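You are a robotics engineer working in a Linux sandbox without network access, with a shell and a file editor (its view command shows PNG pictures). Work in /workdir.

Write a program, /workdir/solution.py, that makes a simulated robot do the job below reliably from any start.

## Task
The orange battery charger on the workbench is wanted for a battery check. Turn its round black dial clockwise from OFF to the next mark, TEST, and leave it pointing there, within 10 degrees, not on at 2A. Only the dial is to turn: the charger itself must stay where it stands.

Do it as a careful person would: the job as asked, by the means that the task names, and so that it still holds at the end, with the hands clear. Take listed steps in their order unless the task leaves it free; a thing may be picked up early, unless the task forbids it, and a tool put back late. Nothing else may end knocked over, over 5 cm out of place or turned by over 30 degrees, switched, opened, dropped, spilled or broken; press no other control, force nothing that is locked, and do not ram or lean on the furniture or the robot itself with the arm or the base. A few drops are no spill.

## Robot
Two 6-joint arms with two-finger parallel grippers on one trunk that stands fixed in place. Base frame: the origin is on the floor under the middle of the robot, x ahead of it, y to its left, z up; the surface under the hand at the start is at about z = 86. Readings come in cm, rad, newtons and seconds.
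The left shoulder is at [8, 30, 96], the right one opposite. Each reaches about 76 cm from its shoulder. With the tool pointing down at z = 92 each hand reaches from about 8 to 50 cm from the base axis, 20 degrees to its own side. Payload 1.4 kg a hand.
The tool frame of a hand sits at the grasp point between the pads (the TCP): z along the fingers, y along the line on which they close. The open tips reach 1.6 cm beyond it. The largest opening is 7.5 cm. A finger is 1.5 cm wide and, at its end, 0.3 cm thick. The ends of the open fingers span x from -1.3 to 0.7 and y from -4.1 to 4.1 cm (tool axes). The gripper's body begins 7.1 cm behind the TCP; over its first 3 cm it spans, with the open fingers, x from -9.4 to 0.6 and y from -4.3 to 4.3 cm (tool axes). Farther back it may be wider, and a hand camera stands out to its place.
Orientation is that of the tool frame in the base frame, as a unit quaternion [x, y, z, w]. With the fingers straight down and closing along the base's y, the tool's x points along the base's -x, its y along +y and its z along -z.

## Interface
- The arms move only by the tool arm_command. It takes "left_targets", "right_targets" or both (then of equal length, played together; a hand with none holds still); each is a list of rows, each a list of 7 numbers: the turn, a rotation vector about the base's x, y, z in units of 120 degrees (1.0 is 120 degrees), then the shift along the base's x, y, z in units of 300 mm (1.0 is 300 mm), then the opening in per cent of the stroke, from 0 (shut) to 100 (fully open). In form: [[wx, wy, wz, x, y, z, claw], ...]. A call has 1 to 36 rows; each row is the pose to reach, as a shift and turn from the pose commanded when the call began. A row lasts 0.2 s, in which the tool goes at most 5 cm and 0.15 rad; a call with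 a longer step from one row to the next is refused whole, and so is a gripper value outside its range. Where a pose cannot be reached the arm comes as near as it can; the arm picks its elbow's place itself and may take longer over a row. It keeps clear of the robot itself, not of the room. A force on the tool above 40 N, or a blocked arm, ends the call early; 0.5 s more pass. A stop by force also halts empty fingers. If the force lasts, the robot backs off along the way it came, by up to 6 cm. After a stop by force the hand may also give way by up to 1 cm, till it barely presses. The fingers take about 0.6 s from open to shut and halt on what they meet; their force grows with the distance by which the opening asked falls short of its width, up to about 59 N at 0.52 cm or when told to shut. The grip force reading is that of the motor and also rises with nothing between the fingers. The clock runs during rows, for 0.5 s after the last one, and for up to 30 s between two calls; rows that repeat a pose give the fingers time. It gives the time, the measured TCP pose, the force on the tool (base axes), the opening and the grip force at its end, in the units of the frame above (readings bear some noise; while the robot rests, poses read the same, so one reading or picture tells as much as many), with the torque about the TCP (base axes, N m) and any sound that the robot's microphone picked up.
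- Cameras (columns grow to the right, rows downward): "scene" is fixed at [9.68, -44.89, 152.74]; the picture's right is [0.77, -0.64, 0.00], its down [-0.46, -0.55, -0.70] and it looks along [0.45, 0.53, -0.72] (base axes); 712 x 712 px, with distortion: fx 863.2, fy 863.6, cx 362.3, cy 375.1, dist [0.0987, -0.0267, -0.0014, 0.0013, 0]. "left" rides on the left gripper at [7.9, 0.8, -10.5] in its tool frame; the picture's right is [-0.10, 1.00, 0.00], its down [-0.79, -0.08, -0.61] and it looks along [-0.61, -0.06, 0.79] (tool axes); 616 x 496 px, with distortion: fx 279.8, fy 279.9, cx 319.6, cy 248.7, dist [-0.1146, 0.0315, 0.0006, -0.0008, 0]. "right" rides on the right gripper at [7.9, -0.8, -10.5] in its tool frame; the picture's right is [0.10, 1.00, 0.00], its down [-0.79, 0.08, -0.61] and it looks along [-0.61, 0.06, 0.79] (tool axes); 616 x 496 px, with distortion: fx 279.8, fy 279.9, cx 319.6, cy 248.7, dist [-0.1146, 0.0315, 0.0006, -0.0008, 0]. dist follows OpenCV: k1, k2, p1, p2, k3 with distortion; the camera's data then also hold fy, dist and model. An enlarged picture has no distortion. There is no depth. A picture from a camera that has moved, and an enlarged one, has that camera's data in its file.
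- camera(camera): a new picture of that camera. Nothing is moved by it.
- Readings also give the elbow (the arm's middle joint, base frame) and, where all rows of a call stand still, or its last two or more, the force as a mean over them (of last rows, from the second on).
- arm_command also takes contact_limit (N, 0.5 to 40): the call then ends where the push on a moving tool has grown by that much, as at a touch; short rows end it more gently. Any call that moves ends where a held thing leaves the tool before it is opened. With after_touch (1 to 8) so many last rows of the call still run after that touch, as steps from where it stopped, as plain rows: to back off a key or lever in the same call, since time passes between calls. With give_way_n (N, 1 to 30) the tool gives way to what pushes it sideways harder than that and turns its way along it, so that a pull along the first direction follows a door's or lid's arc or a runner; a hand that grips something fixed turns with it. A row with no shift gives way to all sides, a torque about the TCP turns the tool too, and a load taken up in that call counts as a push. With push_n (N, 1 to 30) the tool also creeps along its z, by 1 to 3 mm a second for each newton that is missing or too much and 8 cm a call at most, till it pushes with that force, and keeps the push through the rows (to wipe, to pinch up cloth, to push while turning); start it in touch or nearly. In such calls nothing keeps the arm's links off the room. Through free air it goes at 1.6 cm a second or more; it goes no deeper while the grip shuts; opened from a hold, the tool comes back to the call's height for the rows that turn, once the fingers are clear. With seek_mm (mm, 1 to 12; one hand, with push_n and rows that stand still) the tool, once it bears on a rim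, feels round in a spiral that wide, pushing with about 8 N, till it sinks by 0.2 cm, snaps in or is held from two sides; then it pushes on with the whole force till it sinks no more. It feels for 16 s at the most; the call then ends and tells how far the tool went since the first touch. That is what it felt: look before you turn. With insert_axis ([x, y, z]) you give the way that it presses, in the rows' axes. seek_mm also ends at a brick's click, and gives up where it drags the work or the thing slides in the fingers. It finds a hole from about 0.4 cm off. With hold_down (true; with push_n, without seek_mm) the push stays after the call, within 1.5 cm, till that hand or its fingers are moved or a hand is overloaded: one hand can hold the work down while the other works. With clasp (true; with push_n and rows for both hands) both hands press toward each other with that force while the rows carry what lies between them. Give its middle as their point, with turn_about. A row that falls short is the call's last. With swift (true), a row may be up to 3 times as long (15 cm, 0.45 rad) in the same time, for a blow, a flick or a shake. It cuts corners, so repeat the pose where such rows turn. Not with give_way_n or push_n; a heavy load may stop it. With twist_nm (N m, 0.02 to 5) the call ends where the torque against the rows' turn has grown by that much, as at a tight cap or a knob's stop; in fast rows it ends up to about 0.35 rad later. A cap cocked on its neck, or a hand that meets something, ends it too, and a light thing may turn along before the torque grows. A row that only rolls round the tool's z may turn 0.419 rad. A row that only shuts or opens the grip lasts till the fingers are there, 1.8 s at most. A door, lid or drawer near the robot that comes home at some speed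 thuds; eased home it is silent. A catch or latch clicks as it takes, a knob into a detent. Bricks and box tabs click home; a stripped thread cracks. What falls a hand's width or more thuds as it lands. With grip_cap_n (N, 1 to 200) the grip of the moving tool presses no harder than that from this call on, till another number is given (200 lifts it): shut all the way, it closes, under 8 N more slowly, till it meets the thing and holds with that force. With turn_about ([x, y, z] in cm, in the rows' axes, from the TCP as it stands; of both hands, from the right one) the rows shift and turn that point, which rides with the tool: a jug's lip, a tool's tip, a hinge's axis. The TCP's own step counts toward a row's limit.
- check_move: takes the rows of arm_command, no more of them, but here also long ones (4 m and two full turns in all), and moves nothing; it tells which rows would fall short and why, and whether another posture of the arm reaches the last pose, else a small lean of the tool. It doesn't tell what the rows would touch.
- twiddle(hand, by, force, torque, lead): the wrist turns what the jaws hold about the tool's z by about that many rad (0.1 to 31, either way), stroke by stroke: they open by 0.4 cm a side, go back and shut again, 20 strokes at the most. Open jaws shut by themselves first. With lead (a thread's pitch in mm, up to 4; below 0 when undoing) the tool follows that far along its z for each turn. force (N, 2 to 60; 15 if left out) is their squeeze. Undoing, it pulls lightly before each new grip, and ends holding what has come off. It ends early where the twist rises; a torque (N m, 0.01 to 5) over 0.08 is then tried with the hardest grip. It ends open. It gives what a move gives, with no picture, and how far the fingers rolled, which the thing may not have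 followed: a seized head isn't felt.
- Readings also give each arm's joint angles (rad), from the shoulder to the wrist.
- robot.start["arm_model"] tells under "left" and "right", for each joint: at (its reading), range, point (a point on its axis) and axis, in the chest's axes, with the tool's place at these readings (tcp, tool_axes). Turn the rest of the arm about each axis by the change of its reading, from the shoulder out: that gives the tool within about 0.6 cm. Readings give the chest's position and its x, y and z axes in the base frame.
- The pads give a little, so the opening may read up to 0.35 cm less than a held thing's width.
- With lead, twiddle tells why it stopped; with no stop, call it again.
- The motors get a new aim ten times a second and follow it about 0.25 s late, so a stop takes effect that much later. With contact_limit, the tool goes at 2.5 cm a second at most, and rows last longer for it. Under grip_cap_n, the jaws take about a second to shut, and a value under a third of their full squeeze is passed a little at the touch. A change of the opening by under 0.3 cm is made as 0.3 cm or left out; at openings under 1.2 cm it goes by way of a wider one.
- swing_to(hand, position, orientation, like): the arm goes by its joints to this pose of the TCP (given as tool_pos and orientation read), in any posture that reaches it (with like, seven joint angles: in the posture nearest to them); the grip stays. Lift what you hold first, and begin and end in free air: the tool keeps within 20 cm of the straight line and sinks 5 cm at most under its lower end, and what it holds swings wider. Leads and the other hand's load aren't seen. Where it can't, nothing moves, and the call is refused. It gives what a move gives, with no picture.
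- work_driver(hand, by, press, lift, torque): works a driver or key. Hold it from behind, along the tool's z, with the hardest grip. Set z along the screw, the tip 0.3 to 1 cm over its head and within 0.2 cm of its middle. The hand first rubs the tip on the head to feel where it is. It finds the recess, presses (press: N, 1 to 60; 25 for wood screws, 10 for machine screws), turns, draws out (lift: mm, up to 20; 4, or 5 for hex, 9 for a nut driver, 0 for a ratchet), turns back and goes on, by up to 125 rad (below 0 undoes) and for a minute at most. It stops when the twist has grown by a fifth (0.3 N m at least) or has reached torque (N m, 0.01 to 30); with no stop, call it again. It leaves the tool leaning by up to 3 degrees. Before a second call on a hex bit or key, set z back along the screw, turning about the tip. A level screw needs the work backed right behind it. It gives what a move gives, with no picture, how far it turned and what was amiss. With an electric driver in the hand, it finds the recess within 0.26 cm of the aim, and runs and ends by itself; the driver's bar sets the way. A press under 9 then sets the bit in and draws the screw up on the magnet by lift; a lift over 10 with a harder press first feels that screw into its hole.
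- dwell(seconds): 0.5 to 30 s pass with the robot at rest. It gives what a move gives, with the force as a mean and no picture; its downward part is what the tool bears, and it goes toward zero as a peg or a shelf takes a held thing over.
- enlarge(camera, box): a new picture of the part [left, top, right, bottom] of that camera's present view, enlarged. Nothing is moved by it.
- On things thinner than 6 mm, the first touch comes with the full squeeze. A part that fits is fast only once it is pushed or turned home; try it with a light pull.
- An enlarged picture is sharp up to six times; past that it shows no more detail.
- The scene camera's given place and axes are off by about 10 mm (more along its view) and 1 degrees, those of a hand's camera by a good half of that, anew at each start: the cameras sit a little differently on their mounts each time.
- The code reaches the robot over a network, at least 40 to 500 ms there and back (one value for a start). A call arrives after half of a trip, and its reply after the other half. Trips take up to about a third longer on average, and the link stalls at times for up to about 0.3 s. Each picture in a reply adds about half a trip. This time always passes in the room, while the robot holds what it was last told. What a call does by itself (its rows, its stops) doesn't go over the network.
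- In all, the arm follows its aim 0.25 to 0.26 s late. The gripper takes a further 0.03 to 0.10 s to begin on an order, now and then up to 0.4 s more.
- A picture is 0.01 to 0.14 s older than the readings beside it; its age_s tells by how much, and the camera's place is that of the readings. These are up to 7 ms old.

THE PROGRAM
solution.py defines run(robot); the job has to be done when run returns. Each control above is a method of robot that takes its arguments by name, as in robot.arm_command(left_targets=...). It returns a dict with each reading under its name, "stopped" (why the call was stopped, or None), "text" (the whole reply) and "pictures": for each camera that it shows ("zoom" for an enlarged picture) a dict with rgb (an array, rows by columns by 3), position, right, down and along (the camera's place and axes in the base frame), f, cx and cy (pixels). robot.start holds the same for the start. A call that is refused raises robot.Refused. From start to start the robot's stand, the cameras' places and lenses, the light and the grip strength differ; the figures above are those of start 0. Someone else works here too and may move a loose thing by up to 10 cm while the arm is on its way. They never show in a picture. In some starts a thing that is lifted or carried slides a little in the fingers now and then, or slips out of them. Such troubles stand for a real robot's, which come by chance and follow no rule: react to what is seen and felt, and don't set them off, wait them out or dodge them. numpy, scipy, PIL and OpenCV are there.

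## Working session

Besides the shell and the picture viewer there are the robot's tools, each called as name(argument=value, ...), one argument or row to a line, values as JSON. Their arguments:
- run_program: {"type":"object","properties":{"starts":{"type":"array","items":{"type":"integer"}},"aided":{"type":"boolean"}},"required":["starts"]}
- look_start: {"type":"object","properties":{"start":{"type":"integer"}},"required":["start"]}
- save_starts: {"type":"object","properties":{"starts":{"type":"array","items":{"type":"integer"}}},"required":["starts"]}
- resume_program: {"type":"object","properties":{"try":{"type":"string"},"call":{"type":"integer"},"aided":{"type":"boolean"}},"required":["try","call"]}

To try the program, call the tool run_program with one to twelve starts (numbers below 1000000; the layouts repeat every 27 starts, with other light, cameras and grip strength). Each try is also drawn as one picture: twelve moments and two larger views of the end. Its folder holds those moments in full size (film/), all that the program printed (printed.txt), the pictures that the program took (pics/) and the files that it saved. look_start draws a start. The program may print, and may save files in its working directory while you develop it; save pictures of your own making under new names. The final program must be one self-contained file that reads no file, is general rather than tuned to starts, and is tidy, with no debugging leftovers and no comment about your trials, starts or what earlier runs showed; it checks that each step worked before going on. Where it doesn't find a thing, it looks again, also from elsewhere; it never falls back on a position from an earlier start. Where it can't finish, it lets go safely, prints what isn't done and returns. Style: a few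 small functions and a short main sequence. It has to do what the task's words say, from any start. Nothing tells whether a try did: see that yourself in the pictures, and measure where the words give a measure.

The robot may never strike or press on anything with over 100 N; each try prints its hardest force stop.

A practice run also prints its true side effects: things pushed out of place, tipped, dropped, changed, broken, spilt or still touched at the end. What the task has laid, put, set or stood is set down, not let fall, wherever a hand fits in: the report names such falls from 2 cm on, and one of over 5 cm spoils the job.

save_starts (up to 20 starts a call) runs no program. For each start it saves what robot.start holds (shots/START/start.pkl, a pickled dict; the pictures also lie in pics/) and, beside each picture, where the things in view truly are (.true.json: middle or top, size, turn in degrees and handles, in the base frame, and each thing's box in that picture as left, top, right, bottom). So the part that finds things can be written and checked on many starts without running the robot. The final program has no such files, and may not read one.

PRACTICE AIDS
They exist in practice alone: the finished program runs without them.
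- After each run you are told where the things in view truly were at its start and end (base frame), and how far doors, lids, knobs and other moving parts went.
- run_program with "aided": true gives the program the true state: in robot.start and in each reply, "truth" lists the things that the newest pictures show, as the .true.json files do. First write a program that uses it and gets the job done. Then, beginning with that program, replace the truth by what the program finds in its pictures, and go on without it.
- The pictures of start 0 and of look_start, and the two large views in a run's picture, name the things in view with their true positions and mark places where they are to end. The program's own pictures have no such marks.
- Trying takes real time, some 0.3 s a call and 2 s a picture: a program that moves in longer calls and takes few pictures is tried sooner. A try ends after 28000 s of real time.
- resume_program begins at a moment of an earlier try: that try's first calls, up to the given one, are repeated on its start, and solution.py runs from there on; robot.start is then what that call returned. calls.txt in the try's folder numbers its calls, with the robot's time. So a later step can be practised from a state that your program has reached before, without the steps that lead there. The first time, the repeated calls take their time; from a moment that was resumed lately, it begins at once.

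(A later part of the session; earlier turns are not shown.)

run_program(
  starts=[216,217,218],
  aided=true,
)

```text
start 216: the program ran to its end; ended at 96 s after 62 calls; force stops 0; side effects: none; picture: runs/014_start216/film.png
truly, at the start (base frame, cm): charger dial middle [72.3, -5.1, 92.9], turned to -60.0 degrees (shut -60.0, open 60.0); black charger clamp middle [54.0, 23.6, 86.9], turned -90.0 degrees; red charger clamp middle [56.0, -18.4, 86.9], turned -90.0 degrees; black charger lead middle [65.2, 22.1, 86.4]; right workbench drawer middle [61.1, -40.5, 73.5], slid to 0.0 (shut 0.0, open 56.5); yellow bolt tub middle [67.0, -43.0, 88.8], turned -90.0 degrees; middle workbench drawer middle [61.1, 10.0, 73.5], slid to 0.0 (shut 0.0, open 56.5); bench vice jaw middle [35.5, -65.0, 93.0], slid to 0.0 (shut 0.0, open 8.0); red charger lead middle [68.8, -9.4, 86.4]; bench vice screw bar middle [28.0, -65.0, 90.6], turned to 0.0 degrees (shut 0.0, open 200.0); brass hose union middle [76.0, 19.1, 87.2], turned -90.0 degrees; fuse tester key middle [70.8, 53.0, 89.0], slid to -0.0 (shut 0.0, open 0.2); fuse tester middle [74.0, 53.0, 87.9], turned -90.0 degrees; car battery middle [80.0, -43.0, 97.0], turned -90.0 degrees
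truly, at the end (base frame, cm): charger dial middle [72.3, -5.1, 92.9], turned to -20.1 degrees (shut -60.0, open 60.0); black charger clamp middle [54.0, 23.6, 86.9], turned -90.0 degrees; red charger clamp middle [56.0, -18.4, 86.9], turned -90.0 degrees; right workbench drawer middle [61.1, -40.5, 73.5], slid to 0.0 (shut 0.0, open 56.5); black charger lead middle [65.2, 22.1, 86.4]; yellow bolt tub middle [67.0, -43.0, 88.8], turned -90.0 degrees; brake fluid test pen middle [68.5, 23.4, 87.0], turned -90.0 degrees; bench vice jaw middle [35.5, -65.0, 93.0], slid to 0.0 (shut 0.0, open 8.0); red charger lead middle [68.8, -9.4, 86.4]; bench vice screw bar middle [28.0, -65.0, 90.6], turned to 0.0 degrees (shut 0.0, open 200.0); middle workbench drawer middle [61.1, 10.0, 73.5], slid to 0.0 (shut 0.0, open 56.5); brass hose union middle [76.0, 19.1, 87.2], turned -90.0 degrees; fuse tester key middle [70.8, 53.0, 89.0], slid to -0.0 (shut 0.0, open 0.2); car battery middle [80.0, -43.0, 97.0], turned -90.0 degrees; fuse tester middle [74.0, 53.0, 87.9], turned -90.0 degrees
truly, parts that move: charger dial turns from -60 (shut) to 60 (open) degrees: -60 at the start, -60 to -20.1 on the way, -20.1 at the end; right workbench drawer slides from 0 (shut) to 565 (open) mm: 0 at the start, 0 to 0 on the way, 0 at the end; middle workbench drawer slides from 0 (shut) to 565 (open) mm: 0 at the start, 0 to 0 on the way, 0 at the end; bench vice jaw slides from 0 (shut) to 80 (open) mm: 0 at the start, 0 to 0 on the way, 0 at the end; bench vice screw bar turns from 0 (shut) to 200 (open) degrees: 0 at the start, 0 to 0 on the way, 0 at the end; fuse tester key slides from 0 (shut) to 2 (open) mm: -0 at the start, -0 to -0 on the way, -0 at the end; test pen key slides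 from 0 (shut) to 2 (open) mm: -0 at the start, -0 to -0 on the way, -0 at the end
With the left hand, the charger's face is no longer where it was.
With the left hand, INJECTED after the turn.
The pointer is -0.3 degrees from TEST.

start 217: the program ran to its end; ended at 85 s after 56 calls; force stops 0; side effects: none; picture: runs/014_start217/film.png
truly, at the start (base frame, cm): charger dial middle [67.3, 4.9, 92.9], turned to -60.0 degrees (shut -60.0, open 60.0); black charger clamp middle [49.0, 33.6, 86.9], turned -90.0 degrees; black charger lead middle [60.2, 32.1, 86.4]; yellow bolt tub middle [62.0, -33.0, 88.8], turned -90.0 degrees; brake fluid test pen middle [63.5, 33.4, 87.0], turned -90.0 degrees; red charger clamp middle [51.0, -8.4, 86.9], turned -90.0 degrees; brass hose union middle [71.0, 29.1, 87.2], turned -90.0 degrees; relay tester key middle [65.8, 51.0, 89.0], slid to -0.0 (shut 0.0, open 0.2); relay tester middle [69.0, 51.0, 87.9], turned -90.0 degrees; car battery middle [75.0, -33.0, 97.0], turned -90.0 degrees; red charger lead middle [63.8, 0.6, 86.4]; steel bolt dish middle [69.0, -55.0, 87.7], turned -90.0 degrees; blue wing bolt middle [70.1, -54.5, 87.1], turned -90.0 degrees; blue wing bolt middle [72.3, -54.9, 87.1], turned -90.0 degrees; battery charger middle [75.9, 10.0, 95.2], turned -90.0 degrees; fuse tester key middle [65.8, 63.0, 89.0], slid to -0.0 (shut 0.0, open 0.2)
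truly, at the end (base frame, cm): charger dial middle [67.3, 4.9, 92.9], turned to -20.1 degrees (shut -60.0, open 60.0); black charger clamp middle [49.0, 33.6, 86.9], turned -90.0 degrees; yellow bolt tub middle [62.0, -33.0, 88.8], turned -90.0 degrees; black charger lead middle [60.2, 32.1, 86.4]; red charger clamp middle [51.0, -8.4, 86.9], turned -90.0 degrees; brake fluid test pen middle [63.5, 33.4, 87.0], turned -90.0 degrees; brass hose union middle [71.0, 29.1, 87.2], turned -90.0 degrees; relay tester key middle [65.8, 51.0, 89.0], slid to -0.0 (shut 0.0, open 0.2); car battery middle [75.0, -33.0, 97.0], turned -90.0 degrees; relay tester middle [69.0, 51.0, 87.9], turned -90.0 degrees; steel bolt dish middle [69.0, -55.0, 87.7], turned -90.0 degrees; blue wing bolt middle [70.1, -54.5, 87.1], turned -90.0 degrees; red charger lead middle [63.8, 0.6, 86.4]; blue wing bolt middle [72.3, -54.9, 87.1], turned -90.0 degrees; battery charger middle [75.9, 10.0, 95.2], turned -90.0 degrees; fuse tester key middle [65.8, 63.0, 89.0], slid to -0.0 (shut 0.0, open 0.2)
truly, parts that move: charger dial turns from -60 (shut) to 60 (open) degrees: -60 at the start, -60 to -20.1 on the way, -20.1 at the end; relay tester key slides from 0 (shut) to 2 (open) mm: -0 at the start, -0 to -0 on the way, -0 at the end; fuse tester key slides from 0 (shut) to 2 (open) mm: -0 at the start, -0 to -0 on the way, -0 at the end; test pen key slides from 0 (shut) to 2 (open) mm: -0 at the start, -0 to -0 on the way, -0 at the end; bath start key slides from 0 (shut) to 2 (open) mm: -0 at the start, -0 to -0 on the way, -0 at the end
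With the left hand, the charger's face is no longer where it was.
With the left hand, INJECTED after the turn.
The pointer is -0.2 degrees from TEST.

start 218: the program ran to its end; ended at 82 s after 56 calls; force stops 0; side effects: none; picture: runs/014_start218/film.png
truly, at the start (base frame, cm): charger dial middle [67.3, -0.1, 92.9], turned to -60.0 degrees (shut -60.0, open 60.0); black charger clamp middle [49.0, 28.6, 86.9], turned -90.0 degrees; red charger clamp middle [51.0, -13.4, 86.9], turned -90.0 degrees; black charger lead middle [60.2, 27.1, 86.4]; yellow bolt tub middle [62.0, -38.0, 88.8], turned -90.0 degrees; brake fluid test pen middle [63.5, 28.4, 87.0], turned -90.0 degrees; test pen key middle [63.5, 34.5, 88.0], slid to -0.0 (shut 0.0, open 0.2); relay tester key middle [65.8, 46.0, 89.0], slid to -0.0 (shut 0.0, open 0.2); brass hose union middle [71.0, 24.1, 87.2], turned -90.0 degrees; relay tester middle [69.0, 46.0, 87.9], turned -90.0 degrees; red charger lead middle [63.8, -4.4, 86.4]; breather valve middle [75.0, 32.1, 87.2], turned -90.0 degrees; car battery middle [75.0, -38.0, 97.0], turned -90.0 degrees; fuse tester key middle [65.8, 58.0, 89.0], slid to -0.0 (shut 0.0, open 0.2); fuse tester middle [69.0, 58.0, 87.9], turned -90.0 degrees; steel bolt dish middle [69.0, -60.0, 87.7], turned -90.0 degrees
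truly, at the end (base frame, cm): charger dial middle [67.3, -0.1, 92.9], turned to -19.6 degrees (shut -60.0, open 60.0); black charger clamp middle [49.0, 28.6, 86.9], turned -90.0 degrees; red charger clamp middle [51.0, -13.4, 86.9], turned -90.0 degrees; yellow bolt tub middle [62.0, -38.0, 88.8], turned -90.0 degrees; black charger lead middle [60.2, 27.1, 86.4]; brake fluid test pen middle [63.5, 28.4, 87.0], turned -90.0 degrees; test pen key middle [63.5, 34.5, 88.0], slid to -0.0 (shut 0.0, open 0.2); relay tester key middle [65.8, 46.0, 89.0], slid to -0.0 (shut 0.0, open 0.2); brass hose union middle [71.0, 24.1, 87.2], turned -90.0 degrees; red charger lead middle [63.8, -4.4, 86.4]; relay tester middle [69.0, 46.0, 87.9], turned -90.0 degrees; car battery middle [75.0, -38.0, 97.0], turned -90.0 degrees; breather valve middle [75.0, 32.1, 87.2], turned -90.0 degrees; fuse tester key middle [65.8, 58.0, 89.0], slid to -0.0 (shut 0.0, open 0.2); steel bolt dish middle [69.0, -60.0, 87.7], turned -90.0 degrees; blue wing bolt middle [70.1, -59.5, 87.1], turned -90.0 degrees
truly, parts that move: charger dial turns from -60 (shut) to 60 (open) degrees: -60 at the start, -60 to -19.6 on the way, -19.6 at the end; test pen key slides from 0 (shut) to 2 (open) mm: -0 at the start, -0 to -0 on the way, -0 at the end; relay tester key slides from 0 (shut) to 2 (open) mm: -0 at the start, -0 to -0 on the way, -0 at the end; fuse tester key slides from 0 (shut) to 2 (open) mm: -0 at the start, -0 to -0 on the way, -0 at the end; bath start key slides from 0 (shut) to 2 (open) mm: -0 at the start, -0 to -0 on the way, -0 at the end; bath lid turns from 0 (shut) to 100 (open) degrees: -0 at the start, -0 to -0 on the way, -0 at the end
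With the left hand, the charger's face is no longer where it was.
With the left hand, INJECTED after the turn.
The pointer is +0.3 degrees from TEST.
```

```bash
cd /workdir && cp dev/main.py solution.py && cmp dev/main.py solution.py && tail -5 solution.py
```

```text
def run(robot):
    for side in ("left", "right"):
        if work_with(Hand(robot, side)):
            return
    print("Not done: the dial was not seen to point at TEST.")
```

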